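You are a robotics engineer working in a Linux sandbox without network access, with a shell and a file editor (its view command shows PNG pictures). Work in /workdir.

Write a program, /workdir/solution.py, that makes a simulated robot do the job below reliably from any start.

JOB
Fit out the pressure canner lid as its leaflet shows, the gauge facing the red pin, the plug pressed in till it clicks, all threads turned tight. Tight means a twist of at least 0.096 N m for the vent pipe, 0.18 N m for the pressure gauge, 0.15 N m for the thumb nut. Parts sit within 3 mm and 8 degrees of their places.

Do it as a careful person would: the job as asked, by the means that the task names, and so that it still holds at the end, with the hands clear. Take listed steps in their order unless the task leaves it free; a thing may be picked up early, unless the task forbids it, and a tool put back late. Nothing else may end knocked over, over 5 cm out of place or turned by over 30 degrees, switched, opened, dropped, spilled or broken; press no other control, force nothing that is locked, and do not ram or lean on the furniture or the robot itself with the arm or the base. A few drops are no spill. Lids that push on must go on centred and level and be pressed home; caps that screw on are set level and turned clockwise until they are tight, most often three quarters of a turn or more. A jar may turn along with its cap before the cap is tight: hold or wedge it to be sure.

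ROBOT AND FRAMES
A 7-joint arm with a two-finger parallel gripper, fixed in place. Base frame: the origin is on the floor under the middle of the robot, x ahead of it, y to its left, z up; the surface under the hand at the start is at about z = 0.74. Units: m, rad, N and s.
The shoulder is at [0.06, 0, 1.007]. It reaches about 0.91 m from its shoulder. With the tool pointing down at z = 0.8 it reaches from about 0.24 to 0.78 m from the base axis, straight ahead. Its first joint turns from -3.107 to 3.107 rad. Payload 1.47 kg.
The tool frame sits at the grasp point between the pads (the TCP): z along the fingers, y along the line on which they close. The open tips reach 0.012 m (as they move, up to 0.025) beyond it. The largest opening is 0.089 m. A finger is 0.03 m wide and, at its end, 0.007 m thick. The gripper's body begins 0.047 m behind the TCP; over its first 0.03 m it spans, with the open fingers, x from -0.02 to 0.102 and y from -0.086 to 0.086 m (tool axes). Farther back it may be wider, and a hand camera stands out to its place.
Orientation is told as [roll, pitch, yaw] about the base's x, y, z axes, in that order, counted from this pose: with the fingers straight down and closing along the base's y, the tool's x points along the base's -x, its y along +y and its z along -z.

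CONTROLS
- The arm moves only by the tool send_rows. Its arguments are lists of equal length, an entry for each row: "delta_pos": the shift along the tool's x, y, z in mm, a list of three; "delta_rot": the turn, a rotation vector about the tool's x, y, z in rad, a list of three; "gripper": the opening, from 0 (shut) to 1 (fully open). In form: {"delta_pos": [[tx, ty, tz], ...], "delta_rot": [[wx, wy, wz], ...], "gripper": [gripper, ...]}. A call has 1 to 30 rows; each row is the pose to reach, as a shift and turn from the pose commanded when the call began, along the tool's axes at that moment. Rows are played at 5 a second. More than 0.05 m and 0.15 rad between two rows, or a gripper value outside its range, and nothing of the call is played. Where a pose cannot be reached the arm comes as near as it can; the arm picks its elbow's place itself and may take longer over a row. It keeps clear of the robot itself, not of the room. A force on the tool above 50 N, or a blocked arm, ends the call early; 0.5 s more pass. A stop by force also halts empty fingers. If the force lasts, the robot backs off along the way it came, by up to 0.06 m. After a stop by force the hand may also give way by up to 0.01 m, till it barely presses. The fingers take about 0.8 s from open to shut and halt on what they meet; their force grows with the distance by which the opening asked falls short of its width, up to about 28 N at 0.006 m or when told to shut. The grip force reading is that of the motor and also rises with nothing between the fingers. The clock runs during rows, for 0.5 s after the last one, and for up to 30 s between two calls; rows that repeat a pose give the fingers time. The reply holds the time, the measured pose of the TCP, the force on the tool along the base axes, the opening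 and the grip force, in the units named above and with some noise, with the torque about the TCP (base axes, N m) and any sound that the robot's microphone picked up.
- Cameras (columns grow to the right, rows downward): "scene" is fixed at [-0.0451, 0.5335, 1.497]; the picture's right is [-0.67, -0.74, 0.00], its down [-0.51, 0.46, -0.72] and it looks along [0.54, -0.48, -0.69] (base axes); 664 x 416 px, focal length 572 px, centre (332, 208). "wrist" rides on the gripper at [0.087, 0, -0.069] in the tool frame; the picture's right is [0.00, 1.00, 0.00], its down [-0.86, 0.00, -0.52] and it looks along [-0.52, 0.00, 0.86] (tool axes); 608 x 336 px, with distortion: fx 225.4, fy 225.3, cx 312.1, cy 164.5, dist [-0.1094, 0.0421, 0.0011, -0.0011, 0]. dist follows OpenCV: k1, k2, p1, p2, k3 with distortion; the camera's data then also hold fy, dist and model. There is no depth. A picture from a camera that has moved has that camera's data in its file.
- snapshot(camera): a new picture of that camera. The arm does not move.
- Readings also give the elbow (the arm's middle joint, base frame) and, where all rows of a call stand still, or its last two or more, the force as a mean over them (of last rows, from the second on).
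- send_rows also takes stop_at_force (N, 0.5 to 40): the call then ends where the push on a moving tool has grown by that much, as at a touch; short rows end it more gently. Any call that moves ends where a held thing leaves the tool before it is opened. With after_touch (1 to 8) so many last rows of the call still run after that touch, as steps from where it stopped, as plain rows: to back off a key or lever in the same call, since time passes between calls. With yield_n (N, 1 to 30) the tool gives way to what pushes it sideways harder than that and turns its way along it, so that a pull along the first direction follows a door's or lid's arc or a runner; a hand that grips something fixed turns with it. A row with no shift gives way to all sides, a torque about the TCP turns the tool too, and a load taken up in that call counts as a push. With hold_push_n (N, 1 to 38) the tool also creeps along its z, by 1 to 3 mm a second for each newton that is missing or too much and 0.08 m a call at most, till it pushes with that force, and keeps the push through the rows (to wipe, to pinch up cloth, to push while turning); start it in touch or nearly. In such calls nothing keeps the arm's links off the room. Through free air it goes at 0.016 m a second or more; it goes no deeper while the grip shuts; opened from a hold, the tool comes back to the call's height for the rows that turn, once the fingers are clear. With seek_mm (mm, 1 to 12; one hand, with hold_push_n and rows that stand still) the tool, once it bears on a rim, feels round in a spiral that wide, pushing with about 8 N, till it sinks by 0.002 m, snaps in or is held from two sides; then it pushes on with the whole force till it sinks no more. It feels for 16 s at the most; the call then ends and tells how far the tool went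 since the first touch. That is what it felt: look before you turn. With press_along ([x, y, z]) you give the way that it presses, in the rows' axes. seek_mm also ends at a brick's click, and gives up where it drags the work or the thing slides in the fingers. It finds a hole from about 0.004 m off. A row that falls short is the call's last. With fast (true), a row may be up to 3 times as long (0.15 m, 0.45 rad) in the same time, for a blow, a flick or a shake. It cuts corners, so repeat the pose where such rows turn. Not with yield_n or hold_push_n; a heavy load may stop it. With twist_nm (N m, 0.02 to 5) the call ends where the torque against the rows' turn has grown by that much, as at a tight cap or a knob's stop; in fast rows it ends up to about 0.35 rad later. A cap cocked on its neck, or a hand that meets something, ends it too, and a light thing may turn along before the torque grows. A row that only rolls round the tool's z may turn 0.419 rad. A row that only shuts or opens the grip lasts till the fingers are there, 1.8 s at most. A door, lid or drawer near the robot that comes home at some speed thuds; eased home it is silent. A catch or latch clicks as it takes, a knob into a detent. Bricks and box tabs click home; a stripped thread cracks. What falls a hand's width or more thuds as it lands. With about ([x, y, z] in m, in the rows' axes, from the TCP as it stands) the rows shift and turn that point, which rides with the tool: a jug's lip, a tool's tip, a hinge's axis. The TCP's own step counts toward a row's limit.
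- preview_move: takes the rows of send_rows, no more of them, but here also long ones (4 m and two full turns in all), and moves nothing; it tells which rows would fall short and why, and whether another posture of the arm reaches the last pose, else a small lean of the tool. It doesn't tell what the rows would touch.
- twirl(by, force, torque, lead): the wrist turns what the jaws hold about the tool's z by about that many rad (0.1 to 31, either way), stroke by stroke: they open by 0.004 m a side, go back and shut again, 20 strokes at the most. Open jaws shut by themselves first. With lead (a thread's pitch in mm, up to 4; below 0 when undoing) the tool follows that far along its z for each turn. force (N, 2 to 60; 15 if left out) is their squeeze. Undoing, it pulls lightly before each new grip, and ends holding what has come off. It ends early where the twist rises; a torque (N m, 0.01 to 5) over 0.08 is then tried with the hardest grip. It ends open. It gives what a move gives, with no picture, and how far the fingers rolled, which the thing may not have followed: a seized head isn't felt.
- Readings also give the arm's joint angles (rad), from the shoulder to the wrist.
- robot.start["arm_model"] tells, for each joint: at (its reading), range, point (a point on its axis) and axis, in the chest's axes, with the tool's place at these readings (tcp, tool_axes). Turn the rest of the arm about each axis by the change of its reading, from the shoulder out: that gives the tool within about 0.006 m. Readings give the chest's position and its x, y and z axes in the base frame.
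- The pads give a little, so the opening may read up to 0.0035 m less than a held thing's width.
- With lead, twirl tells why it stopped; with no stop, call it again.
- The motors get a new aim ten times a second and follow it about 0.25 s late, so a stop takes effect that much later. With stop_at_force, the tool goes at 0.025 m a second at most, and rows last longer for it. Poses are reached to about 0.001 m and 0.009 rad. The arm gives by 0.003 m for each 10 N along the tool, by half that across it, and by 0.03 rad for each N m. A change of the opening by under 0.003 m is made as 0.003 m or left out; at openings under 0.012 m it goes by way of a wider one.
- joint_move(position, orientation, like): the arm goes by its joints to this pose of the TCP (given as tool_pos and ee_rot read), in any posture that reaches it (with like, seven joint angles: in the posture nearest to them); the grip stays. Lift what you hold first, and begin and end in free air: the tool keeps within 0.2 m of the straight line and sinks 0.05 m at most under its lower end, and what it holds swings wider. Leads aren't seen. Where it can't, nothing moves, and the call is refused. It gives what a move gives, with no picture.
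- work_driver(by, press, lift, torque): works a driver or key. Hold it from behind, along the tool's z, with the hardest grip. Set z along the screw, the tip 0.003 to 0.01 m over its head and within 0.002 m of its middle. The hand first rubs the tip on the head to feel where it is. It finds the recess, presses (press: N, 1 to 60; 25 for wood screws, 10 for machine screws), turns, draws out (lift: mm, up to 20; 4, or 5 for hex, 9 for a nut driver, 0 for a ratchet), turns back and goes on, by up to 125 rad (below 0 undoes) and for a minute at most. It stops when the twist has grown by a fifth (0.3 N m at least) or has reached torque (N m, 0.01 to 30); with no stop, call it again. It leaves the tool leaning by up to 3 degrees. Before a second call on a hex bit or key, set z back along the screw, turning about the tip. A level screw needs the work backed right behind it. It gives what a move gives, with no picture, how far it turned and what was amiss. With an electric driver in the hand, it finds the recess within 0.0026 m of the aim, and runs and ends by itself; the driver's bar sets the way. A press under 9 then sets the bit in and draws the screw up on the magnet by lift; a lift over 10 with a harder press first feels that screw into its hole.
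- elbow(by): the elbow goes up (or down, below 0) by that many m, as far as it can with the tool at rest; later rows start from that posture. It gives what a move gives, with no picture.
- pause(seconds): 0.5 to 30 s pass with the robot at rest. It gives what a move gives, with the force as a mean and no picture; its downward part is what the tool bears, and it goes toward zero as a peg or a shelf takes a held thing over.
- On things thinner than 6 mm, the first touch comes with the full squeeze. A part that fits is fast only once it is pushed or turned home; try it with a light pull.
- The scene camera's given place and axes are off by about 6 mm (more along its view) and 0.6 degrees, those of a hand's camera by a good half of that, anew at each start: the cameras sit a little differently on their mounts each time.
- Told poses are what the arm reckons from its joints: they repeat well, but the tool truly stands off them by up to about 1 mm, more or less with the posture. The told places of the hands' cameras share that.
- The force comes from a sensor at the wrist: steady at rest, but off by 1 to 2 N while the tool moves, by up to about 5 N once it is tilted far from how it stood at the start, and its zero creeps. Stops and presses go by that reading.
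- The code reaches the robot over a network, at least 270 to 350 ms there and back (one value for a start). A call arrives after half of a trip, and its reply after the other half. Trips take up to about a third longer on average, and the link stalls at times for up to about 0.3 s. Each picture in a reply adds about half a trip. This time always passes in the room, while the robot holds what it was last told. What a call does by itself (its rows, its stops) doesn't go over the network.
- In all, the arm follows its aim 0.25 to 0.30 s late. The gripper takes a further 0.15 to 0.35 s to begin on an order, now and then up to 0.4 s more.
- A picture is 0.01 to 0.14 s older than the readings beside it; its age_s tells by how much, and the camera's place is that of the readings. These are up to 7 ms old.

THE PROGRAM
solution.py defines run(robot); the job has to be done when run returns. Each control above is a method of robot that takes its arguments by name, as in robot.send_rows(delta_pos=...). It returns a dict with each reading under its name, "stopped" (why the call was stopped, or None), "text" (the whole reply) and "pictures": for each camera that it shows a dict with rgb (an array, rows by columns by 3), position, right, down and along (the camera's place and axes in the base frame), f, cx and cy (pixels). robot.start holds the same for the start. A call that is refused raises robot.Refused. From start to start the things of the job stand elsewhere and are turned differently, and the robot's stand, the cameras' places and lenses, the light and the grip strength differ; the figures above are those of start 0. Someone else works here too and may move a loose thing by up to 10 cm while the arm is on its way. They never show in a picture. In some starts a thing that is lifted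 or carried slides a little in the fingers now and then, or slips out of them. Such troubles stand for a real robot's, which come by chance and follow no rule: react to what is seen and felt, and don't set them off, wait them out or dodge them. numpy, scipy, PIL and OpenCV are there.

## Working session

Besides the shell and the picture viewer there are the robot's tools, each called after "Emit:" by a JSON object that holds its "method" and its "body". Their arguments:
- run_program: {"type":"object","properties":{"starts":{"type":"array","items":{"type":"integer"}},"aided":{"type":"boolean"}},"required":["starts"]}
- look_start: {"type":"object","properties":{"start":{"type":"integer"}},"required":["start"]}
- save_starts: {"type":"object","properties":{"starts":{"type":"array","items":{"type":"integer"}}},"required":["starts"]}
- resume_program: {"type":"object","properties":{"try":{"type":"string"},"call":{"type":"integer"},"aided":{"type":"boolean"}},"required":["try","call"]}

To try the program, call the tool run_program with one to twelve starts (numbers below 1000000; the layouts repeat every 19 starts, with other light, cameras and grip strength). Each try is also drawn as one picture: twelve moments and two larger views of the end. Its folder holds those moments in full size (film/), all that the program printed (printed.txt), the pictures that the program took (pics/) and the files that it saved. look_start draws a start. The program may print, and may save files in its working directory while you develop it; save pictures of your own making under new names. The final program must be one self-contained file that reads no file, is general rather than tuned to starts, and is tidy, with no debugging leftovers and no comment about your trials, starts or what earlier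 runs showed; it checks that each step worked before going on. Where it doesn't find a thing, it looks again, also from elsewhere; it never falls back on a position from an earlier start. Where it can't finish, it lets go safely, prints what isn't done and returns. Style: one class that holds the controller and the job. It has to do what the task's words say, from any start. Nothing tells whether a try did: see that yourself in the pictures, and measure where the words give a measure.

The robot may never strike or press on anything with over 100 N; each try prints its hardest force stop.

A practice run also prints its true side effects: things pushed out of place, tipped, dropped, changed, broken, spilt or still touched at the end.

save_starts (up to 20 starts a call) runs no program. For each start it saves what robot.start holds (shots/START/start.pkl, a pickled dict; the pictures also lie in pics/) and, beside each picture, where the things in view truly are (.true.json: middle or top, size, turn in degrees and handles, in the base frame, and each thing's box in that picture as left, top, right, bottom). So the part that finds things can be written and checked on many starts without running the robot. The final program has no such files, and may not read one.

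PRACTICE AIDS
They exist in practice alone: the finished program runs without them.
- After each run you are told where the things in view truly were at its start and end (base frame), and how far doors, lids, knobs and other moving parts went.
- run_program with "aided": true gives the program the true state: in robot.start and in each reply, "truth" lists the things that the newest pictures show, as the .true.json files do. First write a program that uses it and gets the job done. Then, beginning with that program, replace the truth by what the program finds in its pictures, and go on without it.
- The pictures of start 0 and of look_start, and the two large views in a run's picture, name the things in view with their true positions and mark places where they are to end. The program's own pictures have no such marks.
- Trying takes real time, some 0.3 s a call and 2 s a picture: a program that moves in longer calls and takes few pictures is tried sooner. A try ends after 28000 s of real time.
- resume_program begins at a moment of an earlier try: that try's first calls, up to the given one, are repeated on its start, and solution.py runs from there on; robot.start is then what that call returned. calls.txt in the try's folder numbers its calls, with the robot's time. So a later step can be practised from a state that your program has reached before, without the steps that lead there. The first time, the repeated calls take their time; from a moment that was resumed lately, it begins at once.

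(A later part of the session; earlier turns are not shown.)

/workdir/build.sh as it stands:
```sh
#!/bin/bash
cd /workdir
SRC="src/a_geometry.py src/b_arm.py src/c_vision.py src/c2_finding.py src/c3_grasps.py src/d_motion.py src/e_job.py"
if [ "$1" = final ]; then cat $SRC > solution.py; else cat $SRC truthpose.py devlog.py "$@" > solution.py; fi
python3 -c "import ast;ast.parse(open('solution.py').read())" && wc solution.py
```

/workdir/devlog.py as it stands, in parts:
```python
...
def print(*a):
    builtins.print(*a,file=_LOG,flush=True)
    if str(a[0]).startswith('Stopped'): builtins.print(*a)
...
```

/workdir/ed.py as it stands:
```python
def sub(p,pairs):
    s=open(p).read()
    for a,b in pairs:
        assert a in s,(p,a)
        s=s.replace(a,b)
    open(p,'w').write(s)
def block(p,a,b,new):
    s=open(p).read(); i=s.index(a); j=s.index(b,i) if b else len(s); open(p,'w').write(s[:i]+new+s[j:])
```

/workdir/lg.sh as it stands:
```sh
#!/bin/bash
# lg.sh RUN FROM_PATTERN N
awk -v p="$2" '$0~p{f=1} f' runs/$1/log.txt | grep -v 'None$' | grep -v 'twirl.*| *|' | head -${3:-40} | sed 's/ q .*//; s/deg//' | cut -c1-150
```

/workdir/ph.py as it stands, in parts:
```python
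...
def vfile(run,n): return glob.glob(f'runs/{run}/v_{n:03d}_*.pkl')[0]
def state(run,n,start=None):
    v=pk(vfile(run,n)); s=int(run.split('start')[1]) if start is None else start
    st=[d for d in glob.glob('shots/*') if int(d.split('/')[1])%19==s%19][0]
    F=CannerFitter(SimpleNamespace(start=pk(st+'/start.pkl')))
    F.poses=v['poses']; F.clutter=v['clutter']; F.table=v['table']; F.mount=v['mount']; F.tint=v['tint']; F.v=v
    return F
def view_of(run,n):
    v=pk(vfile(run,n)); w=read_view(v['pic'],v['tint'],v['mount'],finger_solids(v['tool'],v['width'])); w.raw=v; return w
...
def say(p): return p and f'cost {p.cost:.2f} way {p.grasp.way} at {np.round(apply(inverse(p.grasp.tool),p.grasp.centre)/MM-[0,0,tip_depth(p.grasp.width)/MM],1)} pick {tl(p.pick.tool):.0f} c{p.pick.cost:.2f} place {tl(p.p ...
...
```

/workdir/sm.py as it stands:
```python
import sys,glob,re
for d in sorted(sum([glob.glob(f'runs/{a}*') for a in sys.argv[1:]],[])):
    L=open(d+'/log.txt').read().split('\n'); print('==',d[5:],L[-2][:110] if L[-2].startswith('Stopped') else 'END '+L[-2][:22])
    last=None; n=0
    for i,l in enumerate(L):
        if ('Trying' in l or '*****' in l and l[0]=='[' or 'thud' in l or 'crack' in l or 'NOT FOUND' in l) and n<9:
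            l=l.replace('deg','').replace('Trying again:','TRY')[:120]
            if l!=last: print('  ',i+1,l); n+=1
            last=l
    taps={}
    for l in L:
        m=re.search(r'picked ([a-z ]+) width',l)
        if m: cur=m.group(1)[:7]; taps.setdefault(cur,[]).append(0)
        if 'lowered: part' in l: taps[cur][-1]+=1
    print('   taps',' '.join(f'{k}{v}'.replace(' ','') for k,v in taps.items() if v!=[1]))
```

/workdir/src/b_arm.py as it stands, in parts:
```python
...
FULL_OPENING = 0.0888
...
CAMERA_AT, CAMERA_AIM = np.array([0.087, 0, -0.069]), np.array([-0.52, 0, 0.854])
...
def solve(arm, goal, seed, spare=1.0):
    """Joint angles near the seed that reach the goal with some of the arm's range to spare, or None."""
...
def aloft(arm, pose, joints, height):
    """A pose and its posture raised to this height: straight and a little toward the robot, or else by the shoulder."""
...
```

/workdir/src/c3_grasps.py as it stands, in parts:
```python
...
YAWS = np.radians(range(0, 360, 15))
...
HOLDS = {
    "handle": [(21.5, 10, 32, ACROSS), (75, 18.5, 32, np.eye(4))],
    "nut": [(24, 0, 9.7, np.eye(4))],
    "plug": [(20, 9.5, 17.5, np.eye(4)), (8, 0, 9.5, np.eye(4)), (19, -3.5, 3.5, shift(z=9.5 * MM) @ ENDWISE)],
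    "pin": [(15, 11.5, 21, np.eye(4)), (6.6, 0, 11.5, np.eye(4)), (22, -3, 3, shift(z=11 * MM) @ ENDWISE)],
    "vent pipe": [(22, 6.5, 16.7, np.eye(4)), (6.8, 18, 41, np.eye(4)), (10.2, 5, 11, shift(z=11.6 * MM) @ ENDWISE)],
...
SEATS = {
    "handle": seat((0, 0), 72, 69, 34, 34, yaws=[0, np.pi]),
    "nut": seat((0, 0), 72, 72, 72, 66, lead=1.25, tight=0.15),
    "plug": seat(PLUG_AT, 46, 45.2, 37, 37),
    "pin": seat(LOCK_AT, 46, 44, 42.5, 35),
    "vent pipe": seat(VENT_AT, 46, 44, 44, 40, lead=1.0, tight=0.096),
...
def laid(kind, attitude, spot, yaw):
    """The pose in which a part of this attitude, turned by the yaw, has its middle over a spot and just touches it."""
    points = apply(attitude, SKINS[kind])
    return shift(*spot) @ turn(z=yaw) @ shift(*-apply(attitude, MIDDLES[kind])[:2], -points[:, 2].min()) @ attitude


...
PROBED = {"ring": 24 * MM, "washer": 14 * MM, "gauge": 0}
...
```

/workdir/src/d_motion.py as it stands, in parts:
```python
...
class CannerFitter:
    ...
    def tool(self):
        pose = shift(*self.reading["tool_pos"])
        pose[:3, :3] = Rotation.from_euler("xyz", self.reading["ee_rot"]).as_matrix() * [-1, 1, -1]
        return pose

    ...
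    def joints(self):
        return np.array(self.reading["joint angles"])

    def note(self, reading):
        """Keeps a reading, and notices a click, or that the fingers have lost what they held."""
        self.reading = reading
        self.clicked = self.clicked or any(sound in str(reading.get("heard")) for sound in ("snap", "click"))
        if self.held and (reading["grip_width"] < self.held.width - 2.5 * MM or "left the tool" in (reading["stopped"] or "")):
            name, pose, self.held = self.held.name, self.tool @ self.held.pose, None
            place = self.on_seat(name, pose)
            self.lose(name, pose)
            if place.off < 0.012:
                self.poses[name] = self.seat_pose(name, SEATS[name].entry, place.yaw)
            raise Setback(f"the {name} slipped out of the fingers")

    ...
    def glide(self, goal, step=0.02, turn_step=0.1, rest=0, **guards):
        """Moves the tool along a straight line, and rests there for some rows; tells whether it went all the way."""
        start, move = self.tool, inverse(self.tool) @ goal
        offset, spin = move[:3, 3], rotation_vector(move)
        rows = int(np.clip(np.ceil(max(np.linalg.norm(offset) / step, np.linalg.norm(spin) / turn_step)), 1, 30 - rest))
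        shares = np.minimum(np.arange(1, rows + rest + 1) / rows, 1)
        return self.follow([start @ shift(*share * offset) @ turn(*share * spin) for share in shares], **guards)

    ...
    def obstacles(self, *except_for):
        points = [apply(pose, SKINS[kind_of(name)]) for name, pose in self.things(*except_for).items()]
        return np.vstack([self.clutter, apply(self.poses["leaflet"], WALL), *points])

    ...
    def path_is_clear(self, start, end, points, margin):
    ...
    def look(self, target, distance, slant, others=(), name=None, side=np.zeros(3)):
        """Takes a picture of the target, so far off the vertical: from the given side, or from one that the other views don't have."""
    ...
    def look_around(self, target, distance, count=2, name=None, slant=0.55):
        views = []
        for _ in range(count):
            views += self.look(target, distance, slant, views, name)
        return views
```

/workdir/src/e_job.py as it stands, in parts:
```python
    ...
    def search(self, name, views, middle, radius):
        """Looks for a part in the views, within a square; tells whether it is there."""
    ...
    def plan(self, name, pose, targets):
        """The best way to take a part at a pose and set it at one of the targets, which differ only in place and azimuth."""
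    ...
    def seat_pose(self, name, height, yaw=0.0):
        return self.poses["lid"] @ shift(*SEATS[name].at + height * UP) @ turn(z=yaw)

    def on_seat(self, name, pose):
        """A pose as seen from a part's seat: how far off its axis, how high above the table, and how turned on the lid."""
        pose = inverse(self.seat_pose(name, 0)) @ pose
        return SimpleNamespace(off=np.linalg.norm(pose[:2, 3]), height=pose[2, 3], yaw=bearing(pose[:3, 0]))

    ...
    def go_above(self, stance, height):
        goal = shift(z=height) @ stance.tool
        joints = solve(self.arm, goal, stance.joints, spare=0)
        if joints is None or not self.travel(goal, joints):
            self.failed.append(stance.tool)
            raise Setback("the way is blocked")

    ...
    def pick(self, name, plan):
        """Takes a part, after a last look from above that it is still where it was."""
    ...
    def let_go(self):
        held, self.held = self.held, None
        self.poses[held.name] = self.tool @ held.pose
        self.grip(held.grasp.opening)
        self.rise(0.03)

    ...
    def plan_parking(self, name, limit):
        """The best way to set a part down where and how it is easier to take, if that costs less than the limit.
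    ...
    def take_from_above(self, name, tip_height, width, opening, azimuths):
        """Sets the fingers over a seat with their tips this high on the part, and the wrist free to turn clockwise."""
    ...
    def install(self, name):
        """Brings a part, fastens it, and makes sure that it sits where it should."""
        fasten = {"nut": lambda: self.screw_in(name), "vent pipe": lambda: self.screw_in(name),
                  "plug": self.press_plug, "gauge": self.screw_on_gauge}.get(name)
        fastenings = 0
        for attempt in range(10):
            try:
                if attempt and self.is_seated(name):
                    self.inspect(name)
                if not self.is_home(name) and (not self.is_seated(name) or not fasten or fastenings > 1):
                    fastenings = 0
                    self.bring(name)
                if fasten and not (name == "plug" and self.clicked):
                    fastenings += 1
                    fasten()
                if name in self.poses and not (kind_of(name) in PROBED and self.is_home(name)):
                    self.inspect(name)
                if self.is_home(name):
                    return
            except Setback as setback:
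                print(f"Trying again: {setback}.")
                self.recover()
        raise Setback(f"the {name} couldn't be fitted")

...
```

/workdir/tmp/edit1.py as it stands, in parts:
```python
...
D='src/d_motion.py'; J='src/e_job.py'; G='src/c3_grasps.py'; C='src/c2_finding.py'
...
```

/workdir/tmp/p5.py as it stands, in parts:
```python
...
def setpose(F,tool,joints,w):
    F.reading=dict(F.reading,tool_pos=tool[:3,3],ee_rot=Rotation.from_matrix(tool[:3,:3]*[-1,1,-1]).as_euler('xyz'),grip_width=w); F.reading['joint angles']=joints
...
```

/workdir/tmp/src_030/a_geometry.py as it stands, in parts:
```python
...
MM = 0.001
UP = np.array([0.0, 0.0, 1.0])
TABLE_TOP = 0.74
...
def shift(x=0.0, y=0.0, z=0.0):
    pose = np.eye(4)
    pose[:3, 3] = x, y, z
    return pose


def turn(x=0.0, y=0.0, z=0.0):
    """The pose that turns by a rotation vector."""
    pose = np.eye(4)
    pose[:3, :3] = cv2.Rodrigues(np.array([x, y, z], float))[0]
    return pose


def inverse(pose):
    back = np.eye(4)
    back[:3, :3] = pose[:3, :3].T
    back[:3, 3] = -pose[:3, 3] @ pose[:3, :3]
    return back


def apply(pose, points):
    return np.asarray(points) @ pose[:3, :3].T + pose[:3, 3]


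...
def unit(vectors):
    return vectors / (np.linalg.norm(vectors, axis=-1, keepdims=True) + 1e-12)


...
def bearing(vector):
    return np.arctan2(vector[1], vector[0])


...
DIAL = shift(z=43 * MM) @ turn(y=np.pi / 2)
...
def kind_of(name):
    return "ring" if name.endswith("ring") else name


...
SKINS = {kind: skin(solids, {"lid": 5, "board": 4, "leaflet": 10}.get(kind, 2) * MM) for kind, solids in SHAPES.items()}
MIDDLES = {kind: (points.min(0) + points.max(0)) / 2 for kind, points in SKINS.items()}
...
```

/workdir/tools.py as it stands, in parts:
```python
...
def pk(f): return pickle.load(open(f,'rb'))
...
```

Emit:
{"method": "run_program", "body": {"starts": [125,126,127,128,129,130], "aided": true}}

```text
start 125: the program ran to its end; ended at 1663 s after 652 calls; force stops 0; side effects: none; picture: runs/031_start125/film.png
truly, at the start (base frame, m): lid handle middle [0.352, 0.591, 0.756], turned 147.0 degrees; lock pin middle [0.429, 0.133, 0.751], turned -45.0 degrees; regulator weight middle [0.314, 0.55, 0.76], turned -17.0 degrees; weight ring middle [0.337, 0.236, 0.744], turned 71.0 degrees; weight ring middle [0.395, 0.726, 0.744], turned 77.0 degrees; gauge washer middle [0.197, 0.376, 0.756], turned -45.0 degrees; thumb nut middle [0.168, 0.486, 0.746], turned -143.0 degrees; safety plug middle [0.594, 0.166, 0.749], turned -109.0 degrees; vent pipe middle [0.498, 0.226, 0.75], turned 159.0 degrees; pressure gauge middle [0.654, 0.315, 0.792], turned -45.0 degrees; long rail middle [0.134, 0.544, 0.762], turned -45.0 degrees; long rail middle [0.102, 0.576, 0.762], turned -45.0 degrees; washer rest middle [0.197, 0.376, 0.747], turned -45.0 degrees; short rail middle [0.231, 0.641, 0.762], turned -45.0 degrees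; towel holder middle [0.046, 0.753, 0.749], turned -45.0 degrees; long rail middle [0.231, 0.705, 0.762], turned -45.0 degrees
truly, at the end (base frame, m): lid handle middle [0.442, 0.384, 0.79], turned 135.0 degrees; lock pin middle [0.392, 0.335, 0.786], turned 2.0 degrees; regulator weight middle [0.461, 0.31, 0.82], turned -61.0 degrees; weight ring middle [0.461, 0.31, 0.82], turned 56.0 degrees; weight ring middle [0.461, 0.31, 0.811], turned 52.0 degrees; thumb nut middle [0.442, 0.384, 0.812], turned 29.0 degrees; safety plug middle [0.368, 0.404, 0.787], turned 26.0 degrees; vent pipe middle [0.461, 0.31, 0.801], turned -120.0 degrees; pressure gauge middle [0.488, 0.43, 0.823], turned -44.0 degrees; canner lid leaflet middle [0.617, 0.54, 0.883], turned -46.0 degrees; pressure canner lid middle [0.442, 0.384, 0.776], turned -45.0 degrees; fittings board middle [0.597, 0.258, 0.753], turned -45.0 degrees; washer rest middle [0.197, 0.376, 0.747], turned -45.0 degrees; short rail middle [0.231, 0.641, 0.762], turned -45.0 degrees; long rail middle [0.134, 0.544, 0.762], turned -45.0 degrees; long rail middle [0.231, 0.705, 0.762], turned -45.0 degrees

start 126: the program ran to its end; ended at 1110 s after 460 calls; force stops 0; side effects: none; picture: runs/031_start126/film.png
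truly, at the start (base frame, m): lid handle middle [0.145, 0.517, 0.756], turned 123.0 degrees; lock pin middle [0.377, 0.29, 0.751], turned 177.0 degrees; regulator weight middle [0.284, 0.313, 0.76], turned 89.0 degrees; weight ring middle [0.146, 0.605, 0.744], turned 21.0 degrees; gauge washer middle [0.145, 0.416, 0.756], turned 34.0 degrees; thumb nut middle [0.222, 0.314, 0.746], turned -18.0 degrees; safety plug middle [0.59, 0.496, 0.749], turned 164.0 degrees; vent pipe middle [0.582, 0.445, 0.755], turned -122.0 degrees; pressure gauge middle [0.513, 0.556, 0.768], turned 160.0 degrees; pressure canner lid middle [0.34, 0.485, 0.776], turned 0.0 degrees; fittings board middle [0.54, 0.505, 0.753], turned 0.0 degrees; washer rest middle [0.145, 0.416, 0.747], turned 34.0 degrees; canner lid leaflet middle [0.34, 0.724, 0.883], turned 0.0 degrees
truly, at the end (base frame, m): lid handle middle [0.341, 0.486, 0.79], turned 180.0 degrees; lock pin middle [0.341, 0.416, 0.786], turned -155.0 degrees; regulator weight middle [0.407, 0.449, 0.82], turned 120.0 degrees; weight ring middle [0.407, 0.449, 0.811], turned -9.0 degrees; weight ring middle [0.078, 0.728, 0.744], turned 42.0 degrees; gauge washer middle [0.145, 0.416, 0.756], turned 34.0 degrees; thumb nut middle [0.341, 0.486, 0.812], turned 130.0 degrees; safety plug middle [0.275, 0.448, 0.787], turned -179.0 degrees; pressure gauge middle [0.513, 0.556, 0.768], turned 160.0 degrees; short rail middle [0.01, 0.608, 0.762], turned 0.0 degrees; long rail middle [-0.035, 0.562, 0.762], turned 0.0 degrees; short rail middle [0.01, 0.517, 0.762], turned 0.0 degrees; canner lid leaflet middle [0.34, 0.724, 0.883], turned 0.0 degrees; washer rest middle [0.145, 0.416, 0.747], turned 34.0 degrees; long rail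 middle [0.01, 0.38, 0.762], turned 0.0 degrees; long rail middle [-0.035, 0.38, 0.762], turned 0.0 degrees
Stopped, as the second ring couldn't be fitted. Not done: second ring, washer, gauge.

start 127: the program ran to its end; ended at 1475 s after 540 calls; force stops 0; side effects: none; picture: runs/031_start127/film.png
truly, at the start (base frame, m): lid handle middle [0.213, 0.771, 0.756], turned -140.0 degrees; lock pin middle [0.311, 0.178, 0.751], turned -149.0 degrees; regulator weight middle [0.114, 0.391, 0.76], turned 42.0 degrees; weight ring middle [0.211, 0.646, 0.744], turned -26.0 degrees; weight ring middle [0.098, 0.649, 0.744], turned -82.0 degrees; gauge washer middle [0.097, 0.545, 0.756], turned -50.0 degrees; thumb nut middle [0.169, 0.61, 0.746], turned -51.0 degrees; safety plug middle [0.348, 0.209, 0.749], turned 75.0 degrees; vent pipe middle [0.548, 0.346, 0.75], turned 15.0 degrees; pressure gauge middle [0.477, 0.348, 0.768], turned 76.0 degrees; washer rest middle [0.097, 0.545, 0.747], turned -50.0 degrees; long rail middle [-0.007, 0.615, 0.762], turned -45.0 degrees; long rail middle [-0.039, 0.647, 0.762], turned -45.0 degrees; short rail middle [0.09, 0.712, 0.762], turned -45.0 degrees; pressure canner lid middle [0.3, 0.456, 0.776], turned -45.0 degrees; long rail middle [0.09, 0.776, 0.762], turned -45.0 degrees
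truly, at the end (base frame, m): lid handle middle [0.302, 0.451, 0.79], turned 135.0 degrees; lock pin middle [0.252, 0.403, 0.786], turned -135.0 degrees; regulator weight middle [0.321, 0.378, 0.82], turned 33.0 degrees; weight ring middle [0.322, 0.378, 0.811], turned -2.0 degrees; weight ring middle [0.321, 0.378, 0.82], turned -82.0 degrees; thumb nut middle [0.302, 0.452, 0.812], turned 67.0 degrees; safety plug middle [0.228, 0.472, 0.787], turned 88.0 degrees; pressure gauge middle [0.349, 0.498, 0.823], turned -45.0 degrees; canner lid leaflet middle [0.47, 0.611, 0.883], turned -46.0 degrees; pressure canner lid middle [0.302, 0.452, 0.776], turned -45.0 degrees; fittings board middle [0.456, 0.329, 0.753], turned -45.0 degrees; washer rest middle [0.097, 0.545, 0.747], turned -50.0 degrees; short rail middle [0.09, 0.712, 0.762], turned -45.0 degrees; short rail middle [0.154, 0.776, 0.762], turned -45.0 degrees; long rail middle [-0.007, 0.615, 0.762], turned -45.0 degrees; long rail middle [0.09, 0.776, 0.762], turned -45.0 degrees

start 128: the program ran to its end; ended at 1445 s after 571 calls; force stops 0; side effects: none; picture: runs/031_start128/film.png
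truly, at the start (base frame, m): lid handle middle [0.175, 0.393, 0.756], turned 138.0 degrees; lock pin middle [0.457, 0.128, 0.751], turned -148.0 degrees; regulator weight middle [0.397, 0.723, 0.76], turned -157.0 degrees; weight ring middle [0.391, 0.612, 0.744], turned -50.0 degrees; weight ring middle [0.327, 0.549, 0.744], turned 133.0 degrees; gauge washer middle [0.278, 0.493, 0.756], turned -50.0 degrees; thumb nut middle [0.213, 0.514, 0.746], turned 144.0 degrees; safety plug middle [0.476, 0.08, 0.749], turned 60.0 degrees; vent pipe middle [0.566, 0.188, 0.755], turned -171.0 degrees; pressure gauge middle [0.717, 0.329, 0.75], turned 10.0 degrees; fittings board middle [0.586, 0.269, 0.753], turned -44.0 degrees; pressure canner lid middle [0.442, 0.385, 0.776], turned -45.0 degrees
truly, at the end (base frame, m): lid handle middle [0.439, 0.384, 0.79], turned 135.0 degrees; lock pin middle [0.389, 0.334, 0.786], turned -141.0 degrees; regulator weight middle [0.458, 0.31, 0.82], turned 115.0 degrees; weight ring middle [0.458, 0.311, 0.82], turned -65.0 degrees; weight ring middle [0.458, 0.31, 0.811], turned 90.0 degrees; gauge washer middle [0.485, 0.43, 0.787], turned -44.0 degrees; thumb nut middle [0.439, 0.384, 0.812], turned -57.0 degrees; safety plug middle [0.365, 0.404, 0.787], turned 132.0 degrees; vent pipe middle [0.458, 0.31, 0.801], turned 158.0 degrees; pressure gauge middle [0.486, 0.43, 0.823], turned -44.0 degrees; canner lid leaflet middle [0.595, 0.565, 0.883], turned -44.0 degrees; pressure canner lid middle [0.439, 0.384, 0.776], turned -45.0 degrees; fittings board middle [0.586, 0.269, 0.753], turned -44.0 degrees; washer rest middle [0.278, 0.493, 0.747], turned -50.0 degrees; short rail middle [0.231, 0.641, 0.762], turned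 -45.0 degrees; short rail middle [0.295, 0.706, 0.762], turned -45.0 degrees

start 129: the program ran to its end; ended at 1300 s after 513 calls; force stops 0; side effects: none; picture: runs/031_start129/film.png
truly, at the start (base frame, m): lid handle middle [0.443, 0.282, 0.756], turned 3.0 degrees; lock pin middle [0.316, -0.034, 0.751], turned 100.0 degrees; regulator weight middle [0.627, 0.282, 0.76], turned 69.0 degrees; weight ring middle [0.519, 0.188, 0.744], turned -58.0 degrees; weight ring middle [0.694, 0.296, 0.744], turned 2.0 degrees; gauge washer middle [0.366, 0.207, 0.756], turned -62.0 degrees; thumb nut middle [0.603, 0.211, 0.746], turned -62.0 degrees; safety plug middle [0.632, -0.24, 0.749], turned -1.0 degrees; vent pipe middle [0.474, -0.246, 0.75], turned 101.0 degrees; pressure gauge middle [0.57, -0.165, 0.768], turned -70.0 degrees; fittings board middle [0.505, -0.19, 0.753], turned -90.0 degrees; pressure canner lid middle [0.485, 0.01, 0.776], turned -90.0 degrees; canner lid leaflet middle [0.724, 0.01, 0.883], turned -90.0 degrees; washer rest middle [0.366, 0.207, 0.747], turned -62.0 degrees
truly, at the end (base frame, m): lid handle middle [0.484, 0.013, 0.79], turned -91.0 degrees; lock pin middle [0.414, 0.013, 0.786], turned 128.0 degrees; regulator weight middle [0.445, -0.053, 0.82], turned -18.0 degrees; weight ring middle [0.446, -0.054, 0.811], turned -45.0 degrees; weight ring middle [0.694, 0.296, 0.744], turned 2.0 degrees; gauge washer middle [0.366, 0.207, 0.756], turned -62.0 degrees; thumb nut middle [0.484, 0.013, 0.812], turned 122.0 degrees; safety plug middle [0.446, 0.079, 0.787], turned 87.0 degrees; vent pipe middle [0.445, -0.053, 0.801], turned 180.0 degrees; pressure gauge middle [0.57,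 -0.165, 0.768], turned -70.0 degrees; short rail middle [0.608, 0.34, 0.762], turned -90.0 degrees; long rail middle [0.562, 0.385, 0.762], turned -90.0 degrees; short rail middle [0.517, 0.34, 0.762], turned -90.0 degrees; canner lid leaflet middle [0.724, 0.01, 0.883], turned -90.0 degrees; long rail middle [0.38, 0.34, 0.762], turned -90.0 degrees; long rail middle [0.38, 0.385, 0.762], turned -90.0 degrees
Stopped, as the second ring couldn't be fitted. Not done: second ring, washer, gauge.

start 130: the program ran to its end; ended at 1843 s after 734 calls; force stops 0; side effects: none; picture: runs/031_start130/film.png
truly, at the start (base frame, m): lid handle middle [0.318, 0.605, 0.756], turned 158.0 degrees; lock pin middle [0.722, 0.331, 0.751], turned -162.0 degrees; regulator weight middle [0.134, 0.437, 0.76], turned 135.0 degrees; weight ring middle [0.304, 0.513, 0.744], turned 13.0 degrees; weight ring middle [0.149, 0.36, 0.744], turned 163.0 degrees; gauge washer middle [0.215, 0.524, 0.756], turned -30.0 degrees; thumb nut middle [0.257, 0.454, 0.746], turned 10.0 degrees; safety plug middle [0.613, 0.184, 0.749], turned -125.0 degrees; vent pipe middle [0.569, 0.133, 0.75], turned -31.0 degrees; pressure gauge middle [0.607, 0.254, 0.768], turned -82.0 degrees; long rail middle [0.099, 0.509, 0.762], turned -45.0 degrees; long rail middle [0.067, 0.541, 0.762], turned -45.0 degrees; washer rest middle [0.215, 0.524, 0.747], turned -30.0 degrees; short rail middle [0.196, 0.606, 0.762], turned -45.0 degrees; long rail middle [0.196, 0.67, 0.762], turned -45.0 degrees; short rail middle [0.26, 0.67, 0.762], turned -45.0 degrees
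truly, at the end (base frame, m): lid handle middle [0.407, 0.35, 0.79], turned 135.0 degrees; lock pin middle [0.358, 0.3, 0.786], turned 179.0 degrees; regulator weight middle [0.427, 0.277, 0.82], turned 48.0 degrees; weight ring middle [0.426, 0.278, 0.811], turned -33.0 degrees; weight ring middle [0.427, 0.277, 0.82], turned 146.0 degrees; thumb nut middle [0.408, 0.35, 0.812], turned -174.0 degrees; safety plug middle [0.334, 0.37, 0.787], turned -109.0 degrees; pressure gauge middle [0.454, 0.397, 0.823], turned -43.0 degrees; canner lid leaflet middle [0.565, 0.519, 0.883], turned -45.0 degrees; pressure canner lid middle [0.408, 0.35, 0.776], turned -45.0 degrees; fittings board middle [0.562, 0.223, 0.753], turned -45.0 degrees; washer rest middle [0.215, 0.524, 0.747], turned -30.0 degrees; short rail middle [0.196, 0.606, 0.762], turned -45.0 degrees; short rail middle [0.26, 0.67, 0.762], turned -45.0 degrees; long rail middle [0.099, 0.509, 0.762], turned -45.0 degrees; long rail middle [0.196, 0.67, 0.762], turned -45.0 degrees
```

```bash
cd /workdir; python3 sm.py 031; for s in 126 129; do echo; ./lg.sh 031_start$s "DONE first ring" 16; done
```

```text
== 031_start125 END [651 t=1660 p117] DONE
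   25 [142 t=435 p30] search plug 0.06 3 match 0.00 NOT FOUND
   40 TRY the plug slipped out of the fingers.
   106 TRY the way is blocked.
   taps nut[2] plug[1,0,1,1,1] ventpi[2] firstr[0,1] gauge[2]
== 031_start126 Stopped, as the second ring couldn't be fitted. Not done: second ring, washer, gauge.
   77 TRY the way is blocked.
   taps nut[2] ventpi[2]
== 031_start127 END [539 t=1472 p88] DONE 
   taps nut[2] ventpi[2] regulat[3] washer[3] gauge[1,2]
== 031_start128 END [570 t=1443 p93] DONE 
   63 TRY the way is blocked.
   taps nut[2] pin[3] ventpi[2] regulat[1,1] washer[3] gauge[1,2]
== 031_start129 Stopped, as the second ring couldn't be fitted. Not done: second ring, washer, gauge.
   50 TRY the vent pipe slipped out of the fingers.
   71 TRY the first ring slipped out of the fingers.
   81 TRY the way is blocked.
   taps nut[2] ventpi[2]
== 031_start130 END [733 t=1840 p109] DONE
   120 TRY the second ring slipped out of the fingers.
   taps nut[2] plug[1,1,4] pin[1,6] ventpi[8] gauge[1,2]

[319 t=876 p61] DONE first ring  yaw 164.7 
[330 t=893 p64] search second ring 0.06 3 match 0.61 at 243.1 260.8 6.4 tilt 0 err 0.3 1.0 1.3 0
[330 t=893 p64] plan second ring 0>0 1.9s cost 5.05 way (0, 40) at -12.0 0.0 -3.0 pick 40 c0.30 place 40 c1.80
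[330 t=893 p64] plan second ring 0>0 2.7s cost 4.19 way (0, 40) at -12.0 0.0 -1.0 pick 40 c0.28 place 40 c0.00
[338 t=912 p65] picked second ring width 38.1 match 0.55
Trying again: the way is blocked.
[340 t=920 p65]    lowered: part at 244.1 261.6 1.7 F 0.0 -1.2 -0.5 
[352 t=934 p68] search second ring 0.06 3 match 0.63 at 244.0 261.3 6.6 tilt 0 err 0.7 0.9 1.5 0
[352 t=934 p68] plan second ring 0>0 1.5s cost 6.11 way (0, 30) at -12.0 0.0 -3.0 pick 30 c1.64 place 30 c1.71
[352 t=934 p68] plan second ring 0>0 1.6s cost 5.08 way (0, 30) at -12.0 0.0 -2.0 pick 30 c1.64 place 30 c0.00
Trying again: the way is blocked.
[365 t=955 p71] search second ring 0.06 3 match 0.62 at 243.9 261.4 6.5 tilt 0 err 0.6 0.8 1.4 0
[365 t=955 p71] plan second ring 0>0 1.5s cost 9.14 way (0, 30) at -12.0 0.0 -3.0 pick 30 c4.66 place 30 c1.71
[365 t=955 p71] plan second ring 0>0 1.5s cost 8.12 way (0, 30) at -12.0 0.0 -2.0 pick 30 c4.66 place 30 c0.00
Trying again: the way is blocked.
[378 t=976 p74] search second ring 0.06 3 match 0.63 at 243.8 261.4 6.6 tilt 0 err 0.7 0.7 1.5 0

[371 t=984 p70] DONE first ring  yaw 119.7 
[383 t=1011 p73] search second ring 0.06 3 match 0.58 at 208.7 284.5 5.2 tilt 0 err -1.2 1.0 0.3 0
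[383 t=1011 p73] plan second ring 0>0 2.1s cost 4.07 way (0, -10) at 12.0 0.0 -3.0 pick -10 c0.21 place -10 c1.40
Trying again: the way is blocked.
[397 t=1037 p76] search second ring 0.06 3 match 0.57 at 208.5 284.5 5.3 tilt 0 err -1.3 0.9 0.4 0
[397 t=1037 p76] plan second ring 0>0 2.3s cost 5.21 way (0, -10) at 12.0 0.0 -2.0 pick -10 c1.46 place -10 c1.19
[397 t=1037 p76] plan second ring 0>0 2.7s cost 3.14 way (0, -10) at 8.0 0.0 -1.0 pick -10 c0.28 place -10 c0.00
Trying again: the way is blocked.
[411 t=1070 p79] search second ring 0.06 3 match 0.58 at 208.6 284.5 5.1 tilt 0 err -1.3 0.9 0.2 0
[411 t=1070 p79] plan second ring 0>0 2.1s cost 5.83 way (0, 10) at -12.0 0.0 -3.0 pick 10 c2.01 place 10 c1.40
[411 t=1070 p79] plan second ring 0>0 2.6s cost 4.71 way (0, 10) at -12.0 0.0 -1.0 pick 10 c2.01 place 10 c0.00
Trying again: the way is blocked.
[425 t=1098 p82] search second ring 0.06 3 match 0.57 at 208.7 284.5 5.3 tilt 0 err -1.2 0.9 0.4 0
[425 t=1098 p82] plan second ring 0>0 2.2s cost 8.53 way (0, 10) at -12.0 0.0 -3.0 pick 10 c4.76 place 10 c1.40
[425 t=1098 p82] plan second ring 0>0 2.7s cost 7.46 way (0, 10) at -12.0 0.0 -1.0 pick 10 c4.76 place 10 c0.00
Trying again: the way is blocked.
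```

```bash
cd /workdir && sed -n 100,112p runs/031_start125/log.txt | cut -c1-200; echo; sed -n 58,70p runs/031_start128/log.txt | cut -c1-200; cat > tmp/p11.py <<'EOF'
from ph import *
from tmp.p5 import *
def case(run,n,name,parking):
    print('=====',run,n,name)
    F=state(run,n); v=pk(vfile(run,n-1)); setpose(F,v['tool'],v['joints'],v['width'])
    if name not in F.poses or 1:
        vs=[view_of(run,k) for k in range(n-3,n)]
        F.poses.pop(name,None); m=apply(v['poses'][name],MIDDLES[kind_of(name)]); F.search(name,vs,m,0.06)
    seat=SEATS[name]
    p=F.plan_parking(name,np.inf) if parking else F.plan(name,F.poses[name],[F.seat_pose(name,seat.lowest,y) for y in YAWS]); print(say(p))
    setpose(F,v['tool'],v['joints'],p.grasp.opening)
    goal=shift(z=0.035)@p.pick.tool; j=solve(F.arm,goal,p.pick.joints,0)
    print('to pick')
    if j is not None: dbg(F,goal,j)
    F.held=SimpleNamespace(name=name,pose=inverse(p.grasp.tool)); del F.poses[name]
    t=shift(z=0.03)@p.pick.tool; setpose(F,t,solve(F.arm,t,p.pick.joints,0),p.grasp.width)
    goal=shift(z=0.03 if parking else seat.entry+0.014-seat.lowest)@p.place.tool; j=solve(F.arm,goal,p.place.joints,0); print('to place')
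    if j is not None: dbg(F,goal,j)
if __name__=='__main__':
    case('031_start126',64,'second ring',0)
    case('031_start126',68,'second ring',0)
    case('031_start129',73,'second ring',0)
EOF
OMP_NUM_THREADS=1 PYTHONPATH=$PYTHONPATH:. python3 tmp/p11.py
```

```text
[429 t=1150 p82] inspect regulator 2 0.6 best 0.48 at -38.2 -66.5 80.6 tilt 0 err 0.5 -0.5 0.8 0deg
[429 t=1150 p82] DONE regulator at -38.2 -66.5 80.6 tilt 0 err 0.5 -0.5 0.8 0deg yaw -31.7 
[438 t=1162 p85] search first ring 0.06 3 match 0.74 at 208.3 275.5 5.1 tilt 0 err 0.7 -0.0 0.8 0deg
[438 t=1162 p85] plan first ring 0>0 1.4s cost 4.59 way (0, 30) at -12.0 0.0 -3.0 pick 30 c0.19 place 30 c1.39 q 0.9 0.4 0.0 1.9 -0.6 1.1 2.2
[438 t=1162 p85] plan first ring 0>0 1.6s cost 3.75 way (0, 30) at -12.0 -0.0 -1.0 pick 30 c0.19 place 30 c0.00 q 1.1 0.5 0.0 2.1 -1.2 0.3 1.7
[447 t=1182 p86] picked first ring width 38.1 match 0.74
Trying again: the way is blocked.
[462 t=1209 p89] search first ring 0.16 3 match 0.66 at 5.7 203.5 3.7 tilt 0 err 0.6 0.1 -0.6 0deg
[471 t=1223 p92] search first ring 0.06 3 match 0.63 at 5.7 203.6 4.2 tilt 0 err 0.5 0.1 -0.1 0deg
[471 t=1223 p92] plan first ring 0>0 1.3s cost 2.65 way (0, 0) at 0.0 -0.0 -2.0 pick 0 c0.00 place 0 c1.10 q 0.7 0.3 0.0 2.1 0.0 0.8 -1.4
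[479 t=1243 p93] picked first ring width 37.7 match 0.70
[483 t=1248 p94] hold first ring shift -0.1 0.0 -0.1 at -37.1 -64.8 118.5 tilt 0 err 0.2 -0.5 -0.3 0deg
[487 t=1259 p94]    lowered: part at -37.8 -65.7 65.9 F -0.1 -0.3 0.6 aim 1: 0.26

[262 t=750 p49] inspect vent pipe 2 -0.9 best 0.35 at -37.9 -66.0 60.0 tilt 0 err -1.3 -1.0 -1.1 0deg
[262 t=750 p49] DONE vent pipe at -37.9 -66.0 60.0 tilt 0 err -1.3 -1.0 -1.1 0deg yaw -165.5 
[271 t=764 p52] search regulator 0.06 3 match 0.60 at 208.1 270.0 21.3 tilt 0 err -1.7 -0.5 1.1 0deg
[271 t=764 p52] plan regulator 0>0 2.1s cost 3.05 way (0, 30) at 4.0 0.0 -4.5 pick 30 c1.54 place 30 c0.29 q 0.9 0.3 0.0 2.0 -0.7 0.9 2.1
[280 t=784 p53] picked regulator width 18.0 match 0.58
Trying again: the way is blocked.
[285 t=795 p53]    lowered: part at -134.6 195.0 1.8 F -0.3 0.3 1.5 
[298 t=816 p56] search regulator 0.06 3 match 0.52 at -134.8 195.0 20.5 tilt 0 err -1.2 -0.8 0.3 0deg
[298 t=816 p56] plan regulator 0>0 1.0s cost 0.34 way (0, 0) at 0.0 0.0 -6.0 pick 0 c0.00 place 0 c0.29 q 0.7 0.3 0.0 2.1 0.0 0.8 0.4
[304 t=830 p57]    lowered short by 0.7
[306 t=834 p57] picked regulator width 17.7 match 0.61
[310 t=838 p58] hold regulator shift -0.1 0.0 -0.1 at -38.9 -63.9 114.8 tilt 0 err -1.4 -0.3 0.7 0deg
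[314 t=848 p58]    lowered: part at -37.8 -65.8 60.8 F 0.6 0.3 2.0 aim 1: 0.12
===== 031_start126 64 second ring
cost 5.05 way (0, 40) at [-12.   0.  -3.] pick 40 c0.30 place 40 c1.80 q [ 1.1  0.4  0.   1.9 -1.   0.9  2.1]
to pick
from [ 1.6   0.75 -0.    1.63 -0.77  0.39  1.22] to [ 1.64  0.85  0.    1.43 -1.01  0.62  1.65]
0 ok | True | True
0.02 hand 9.9 at 9/11 tcp [237. 266.  70.] | True | ok
0.04 ok | True | ok
0.06 ok | ok | ok
0.09 hand 0.2 at 0/11 tcp [193. 280. 141.] | ok | ok
0.14 hand 9.1 at 1/11 tcp [171. 282. 190.] | ok | hand 0.0 at 0/8 tcp [209. 267. 177.]
0.2 ok | ok | hand 0.0 at 3/11 tcp [205. 268. 190.]
0.28 ok | hand 0.0 at 4/16 tcp [195. 278. 153.] | hand 0.0 at 6/15 tcp [201. 269. 222.]
to place
from [ 1.64  0.86  0.    1.43 -1.01  0.62  1.66] to [ 1.13  0.36 -0.    1.94 -0.91  0.93  1.99]
0 hand 0.0 at 0/12 tcp [227. 228.  68.] | True | True
0.02 hand 0.0 at 0/12 tcp [227. 228.  86.] | True | True
0.04 hand 0.0 at 0/12 tcp [227. 228. 104.] | True | True
0.06 hand 0.0 at 0/12 tcp [222. 229. 122.] | ok | True
0.09 hand 0.0 at 0/12 tcp [208. 231. 150.] | hand 0.0 at 5/6 tcp [220. 266. 150.] | ok
0.14 hand 9.4 at 0/12 tcp [184. 234. 200.] | hand 0.0 at 4/9 tcp [220. 266. 142.] | ok
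0.2 ok | hand 0.0 at 4/12 tcp [220. 267. 151.] | ok
0.28 ok | hand 0.0 at 3/16 tcp [228. 266. 142.] | ok
===== 031_start126 68 second ring
cost 6.11 way (0, 30) at [-12.   0.  -3.] pick 30 c1.64 place 30 c1.71 q [ 1.1  0.5  0.   1.8 -0.6  1.   2. ]
to pick
from [ 1.71  0.92  0.    1.28 -0.69  0.85  1.63] to [ 1.62  0.87 -0.    1.35 -0.65  0.65  1.3 ]
0 hand 9.4 at 5/8 tcp [240. 270.  62.] | True | True
0.02 hand 8.0 at 1/8 tcp [230. 286.  71.] | True | ok
0.04 hand 1.2 at 0/8 tcp [228. 291.  92.] | True | ok
0.06 hand 4.5 at 0/8 tcp [223. 291. 112.] | ok | ok
0.09 hand 0.0 at 0/8 tcp [209. 292. 142.] | ok | hand 0.0 at 0/5 tcp [234. 262. 127.]
0.14 hand 3.3 at 0/8 tcp [184. 294. 192.] | hand 0.0 at 5/9 tcp [200. 297. 148.] | hand 0.0 at 0/8 tcp [212. 265. 177.]
0.2 hand 7.3 at 7/8 tcp [176. 269. 252.] | hand 0.0 at 5/12 tcp [198. 298. 159.] | hand 0.0 at 1/11 tcp [194. 267. 222.]
0.28 ok | hand 0.0 at 4/15 tcp [205. 299. 157.] | hand 0.0 at 4/14 tcp [191. 268. 248.]
to place
from [ 1.62  0.88 -0.    1.35 -0.66  0.64  1.3 ] to [ 1.09  0.43 -0.    1.78 -0.61  1.05  1.95]
0 hand 0.0 at 0/15 tcp [234. 232.  66.] | True | True
0.02 hand 0.0 at 0/15 tcp [233. 232.  85.] | True | True
0.04 hand 0.0 at 0/16 tcp [234. 234. 103.] | True | True
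0.06 hand 0.0 at 0/16 tcp [229. 235. 122.] | hand 0.0 at 2/4 tcp [241. 262. 106.] | True
0.09 hand 0.0 at 0/16 tcp [214. 237. 150.] | hand 0.0 at 2/6 tcp [236. 262. 107.] | ok
0.14 hand 0.0 at 0/15 tcp [190. 238. 200.] | hand 0.0 at 4/9 tcp [224. 264. 141.] | ok
0.2 ok | hand 0.0 at 1/12 tcp [237. 262.  98.] | ok
0.28 ok | hand 0.0 at 1/15 tcp [238. 262. 104.] | ok
===== 031_start129 73 second ring
cost 4.07 way (0, -10) at [12.  0. -3.] pick -10 c0.21 place -10 c1.40 q [-0.1 -0.1  0.   2.6 -0.2  0.5 -2.3]
to pick
from [ 0.54  0.84 -0.01  1.35 -0.3   0.85  1.24] to [ 0.45  0.89 -0.    1.24 -0.1   0.86 -2.63]
0 hand 9.9 at 53/79 tcp [207. 288.  61.] | True | True
0.02 hand 9.9 at 50/79 tcp [206. 289.  79.] | True | ok
0.04 hand 9.9 at 25/79 tcp [196. 292.  99.] | True | ok
0.06 hand 8.9 at 23/79 tcp [192. 291. 119.] | ok | ok
0.09 hand 3.8 at 0/79 tcp [169. 287. 149.] | ok | hand 0.0 at 0/5 tcp [204. 279. 132.]
0.14 hand 1.4 at 0/78 tcp [146. 277. 199.] | hand 0.0 at 5/8 tcp [159. 284. 166.] | hand 0.0 at 3/8 tcp [201. 278. 133.]
0.2 ok | hand 0.0 at 4/11 tcp [165. 286. 155.] | hand 0.0 at 6/11 tcp [200. 278. 139.]
0.28 ok | hand 0.0 at 4/14 tcp [165. 287. 168.] | hand 0.0 at 8/14 tcp [195. 276. 170.]
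to place
from [ 0.45  0.9  -0.    1.24 -0.1   0.85 -2.63] to [-0.11 -0.21  0.    2.57 -0.18  0.65 -2.32]
0 hand 0.0 at 0/28 tcp [217. 269.  65.] | True | True
0.02 hand 0.0 at 0/28 tcp [216. 269.  85.] | True | True
0.04 hand 0.0 at 0/29 tcp [216. 269. 103.] | True | True
0.06 hand 0.0 at 0/28 tcp [212. 266. 123.] | ok | True
0.09 hand 0.0 at 0/27 tcp [198. 260. 152.] | hand 0.0 at 3/5 tcp [203. 279. 130.] | ok
0.14 ok | hand 0.1 at 3/8 tcp [200. 278. 130.] | ok
0.2 ok | hand 0.0 at 3/11 tcp [200. 278. 135.] | ok
0.28 ok | hand 0.0 at 2/14 tcp [206. 280. 124.] | ok
```

```bash
cd /workdir && cat > tmp/ed44.py <<'EOF'
from ed import *
block('src/d_motion.py','    def travel(self','    # ------------------------------------------------------------ looking','''    def way_out(self, pose, joints, points):
        """For a pose beside the leaflet, one in front of it that a clear straight line leads to; else the pose itself."""
        lid = self.poses["lid"]
        along, across, _ = apply(inverse(lid), pose[:3, 3])
        ways = itertools.product((6 * MM, 0.1 * MM), (0, 0.04), (0.06, 0.02, 0.1)) if along > 0.06 else ()
        for margin, aside, rise in ways:
            move, steps = lid[:3, :3] @ [-along, aside * np.sign(across), rise], [joints]
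            for share in np.linspace(0, 1, 7)[1:]:
                steps.append(solve(self.arm, shift(*share * move) @ pose, steps[-1], spare=0))
                if steps[-1] is None or not self.path_is_clear(*steps[-2:], points, margin):
                    break
            else:
                return shift(*move) @ pose, steps[-1]
        return pose, joints

    def arch(self, start, end, points):
        """The lowest clear way up, over and down between two poses with their postures: its two top corners, or None."""
        for rise in (0, 0.02, 0.04, 0.06, 0.09, 0.14, 0.2, 0.28):
            height = min(start[0][2, 3], end[0][2, 3]) + rise
            up, over = aloft(self.arm, *start, height), aloft(self.arm, *end, height)
            if (self.path_is_clear(up[1], over[1], points, 10 * MM)
                    and (np.allclose(up[0][:2], start[0][:2]) or self.path_is_clear(start[1], up[1], points, 0.1 * MM))
                    and (over[0] is end[0] or self.path_is_clear(over[1], end[1], points, 0.1 * MM))):
                return up, over
        return None

    def travel(self, goal, joints):
        """Goes to a pose by a clear way, if need be round the front of the leaflet; tells whether it got there."""
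        points, here = self.obstacles(), self.tool
        start, end = (here, self.joints), (goal, joints)
        corners = self.arch(start, end, points)
        if not corners:
            start, end = self.way_out(*start, points), self.way_out(*end, points)
            corners = self.arch(start, end, points)
        if not corners:
            return False
        for pose in (start[0], corners[0][0]):
            if pose is not here and not self.glide(pose) and self.reading["stopped"]:
                return False
            here = pose
        return self.swing(*corners[1]) and (end[0] is goal or self.glide(end[0])) and self.glide(goal, rest=1)

''')
EOF
PYTHONPATH=. python3 tmp/ed44.py
cat > dry.py <<'EOF'
"""Kinematic dry run: the job's planning without physics or pictures."""
from ph import *
import random
class Dry(CannerFitter):
    quiet=True
    def setup(s,F):
        s.arm=F.arm; s.poses=dict(F.poses); s.clutter=F.clutter; s.table=F.table; s.notes=[]; s.worst=(1,''); s.true=dict(F.poses); s.tag=''; s.nmoves=0
        s.put(F.v['tool'],F.v['joints'],FULL_OPENING)
    def put(s,tool,joints,w=None):
        s.reading=dict(s.reading,tool_pos=tool[:3,3],ee_rot=Rotation.from_matrix(tool[:3,:3]*[-1,1,-1]).as_euler('xyz'),stopped=None,wrist_force=[0,0,0]); s.reading['joint angles']=joints
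        if w is not None: s.reading['grip_width']=w
    def follow(s,poses,**g):
        j=s.joints
        for p in poses:
            k=solve(s.arm,p,j,spare=-0.6)
            if k is None: s.notes.append('ik:'+s.tag); break
            j=k
        s.put(poses[-1],j); return True
    def swing(s,goal,joints): s.put(goal,joints); s.nmoves+=1; return True
    def grip(s,o):
        s.opening=min(o,FULL_OPENING); s.reading['grip_width']=s.opening if o else getattr(s,'gw',0); return s.reading['grip_width']
    def picture(s): return SimpleNamespace(camera=s.tool@shift(*CAMERA_AT))
    def sight(s,name):
        s.tag='sight '+name; s.poses[name]=s.poses.get(name,s.true[name])
        v=s.look_around(apply(s.poses[name],MIDDLES[kind_of(name)]),0.15,3,name)
        if len(v)<3: s.notes.append(f'{name}: {len(v)} views')
        if name=='gauge' and s.poses[name][2,2]>0.9:
            g=s.poses[name]; v=[view for side in (1,-1) for view in s.look(apply(g,DIAL[:3,3]),0.16,0.9,(),'gauge',side*g[:3,0])]
    def pick(s,name,plan):
        s.tag='pick '+name; g=plan.grasp; s.gw=g.width; s.grip(g.opening); s.go_above(plan.pick,0.035); s.glide(plan.pick.tool); s.grip(0)
        s.picks=getattr(s,'picks',[])+[(name,round(plan.cost,1))]
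        s.held=SimpleNamespace(name=name,pose=inverse(g.tool),width=g.width,grasp=g,origin=plan.pick); del s.poses[name]; s.rise(0.03)
    def lower(s,goal,**k): s.glide(goal); return 0
    def set_down(s,stance):
        s.go_above(stance,0.03); s.glide(stance.tool); name=s.held.name; s.let_go(); p=s.poses[name]; k=kind_of(name)
        tilt=np.degrees(np.arccos(np.clip(p[2,2],-1,1))); t={'plug':55 if tilt>30 else 0,'pin':70 if tilt>50 else 0,'regulator':104 if tilt>60 else 0}.get(k,0 if tilt<50 else 90)
        a=p.copy(); a[:3,3]=0
        if tilt>1: a=turn(*unit(np.cross(UP,p[:3,2]))*np.radians(t-tilt))@a
        s.poses[name]=laid(k,a,np.r_[apply(p,MIDDLES[k])[:2],TABLE_TOP],0)
    def insert(s,name,stance):
        s.tag='insert '+name; seat=SEATS[name]; s.go_above(stance,seat.entry+0.014-seat.lowest); s.glide(stance.tool); s.clicked=True
    def follow_lid(s,v): pass
    def inspect(s,name):
        s.tag='inspect '+name
        if kind_of(name) in PROBED: s.take_from_above(name,SKINS[kind_of(name)][:,2].max(),0.014,0.014,YAWS)
        elif len(s.look_around(apply(s.poses[name],MIDDLES[kind_of(name)]),0.15,2,name))<2: s.notes.append('few views '+name)
        s.poses[name]=s.seat_pose(name,SEATS[name].home,s.on_seat(name,s.poses[name]).yaw)
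    def screw_in(s,name):
        w,low,_,_=HOLDS[name][0]; s.glide(s.take_from_above(name,(low+2.5)*MM,w*MM,(w+8)*MM,YAWS)); s.rise(0.035)
    def screw_on_gauge(s):
        yaw=bearing(s.poses['gauge'][:3,0]); s.glide(s.take_from_above('gauge',0.038,0.02,0.074,[yaw+np.pi/2,yaw-np.pi/2])); s.rise(0.045)
    def recover(s): s.notes.append('setback:'+s.tag); super().recover()
def first_state(run):
    n=min(int(f.split('/v_')[1][:3]) for f in glob.glob(f'runs/{run}/v_*_sight_handle.pkl')); return state(run,n)
def make(run):
    F=first_state(run); D=Dry(F.robot); D.setup(F); return D
import builtins
def go(D,names=SEATS):
    global print
    print=lambda *a:D.notes.append(a[0].replace('Trying again: ',''))
    try:
        for n in names: D.install(n)
        ok=True
    except Setback as e: ok=False; D.notes.append(str(e))
    print=builtins.print; return ok
import ph
def quiet(D):
    ph.print=lambda *a:D.notes.append(a[0].replace('Trying again: ',''))
if __name__=='__main__':
    for run in sys.argv[1:]:
        t0=time.time(); D=make(run); quiet(D); ok=go(D)
        print(run,ok,'%.0fs'%(time.time()-t0),'missing',[n for n in SEATS if n not in D.true],D.notes[:8],' '.join(f'{n[:5]}{c}' for n,c in D.picks),flush=True)
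EOF
OMP_NUM_THREADS=1 PYTHONPATH=$PYTHONPATH:. timeout 560 python3 dry.py 031_start126 031_start129 031_start125 031_start128
```

```text
031_start126 True 61s missing [] [] handl0.2 nut1.8 plug3.4 pin0.3 vent 5.2 regul0.4 first2.5 secon5.2 washe2.4 gauge1.8 gauge0.7 gauge3.9 gauge0.1
031_start129 True 48s missing [] [] handl0.2 nut2.2 plug2.3 plug4.1 pin0.6 vent 3.7 regul0.4 first2.4 secon3.9 washe2.4 gauge3.3 gauge0.1
031_start125 True 23s missing [] [] handl0.1 nut1.6 plug2.4 pin0.3 vent 3.7 regul0.3 first4.8 secon2.4 washe2.4 gauge0.3
031_start128 True 31s missing [] [] handl0.1 nut1.8 plug2.4 pin0.3 vent 5.3 regul1.7 first2.4 secon2.7 washe2.4 gauge3.8 gauge0.1
```

```bash
cd /workdir && ./build.sh
```

```text
 1635 10584 90618 solution.py
```

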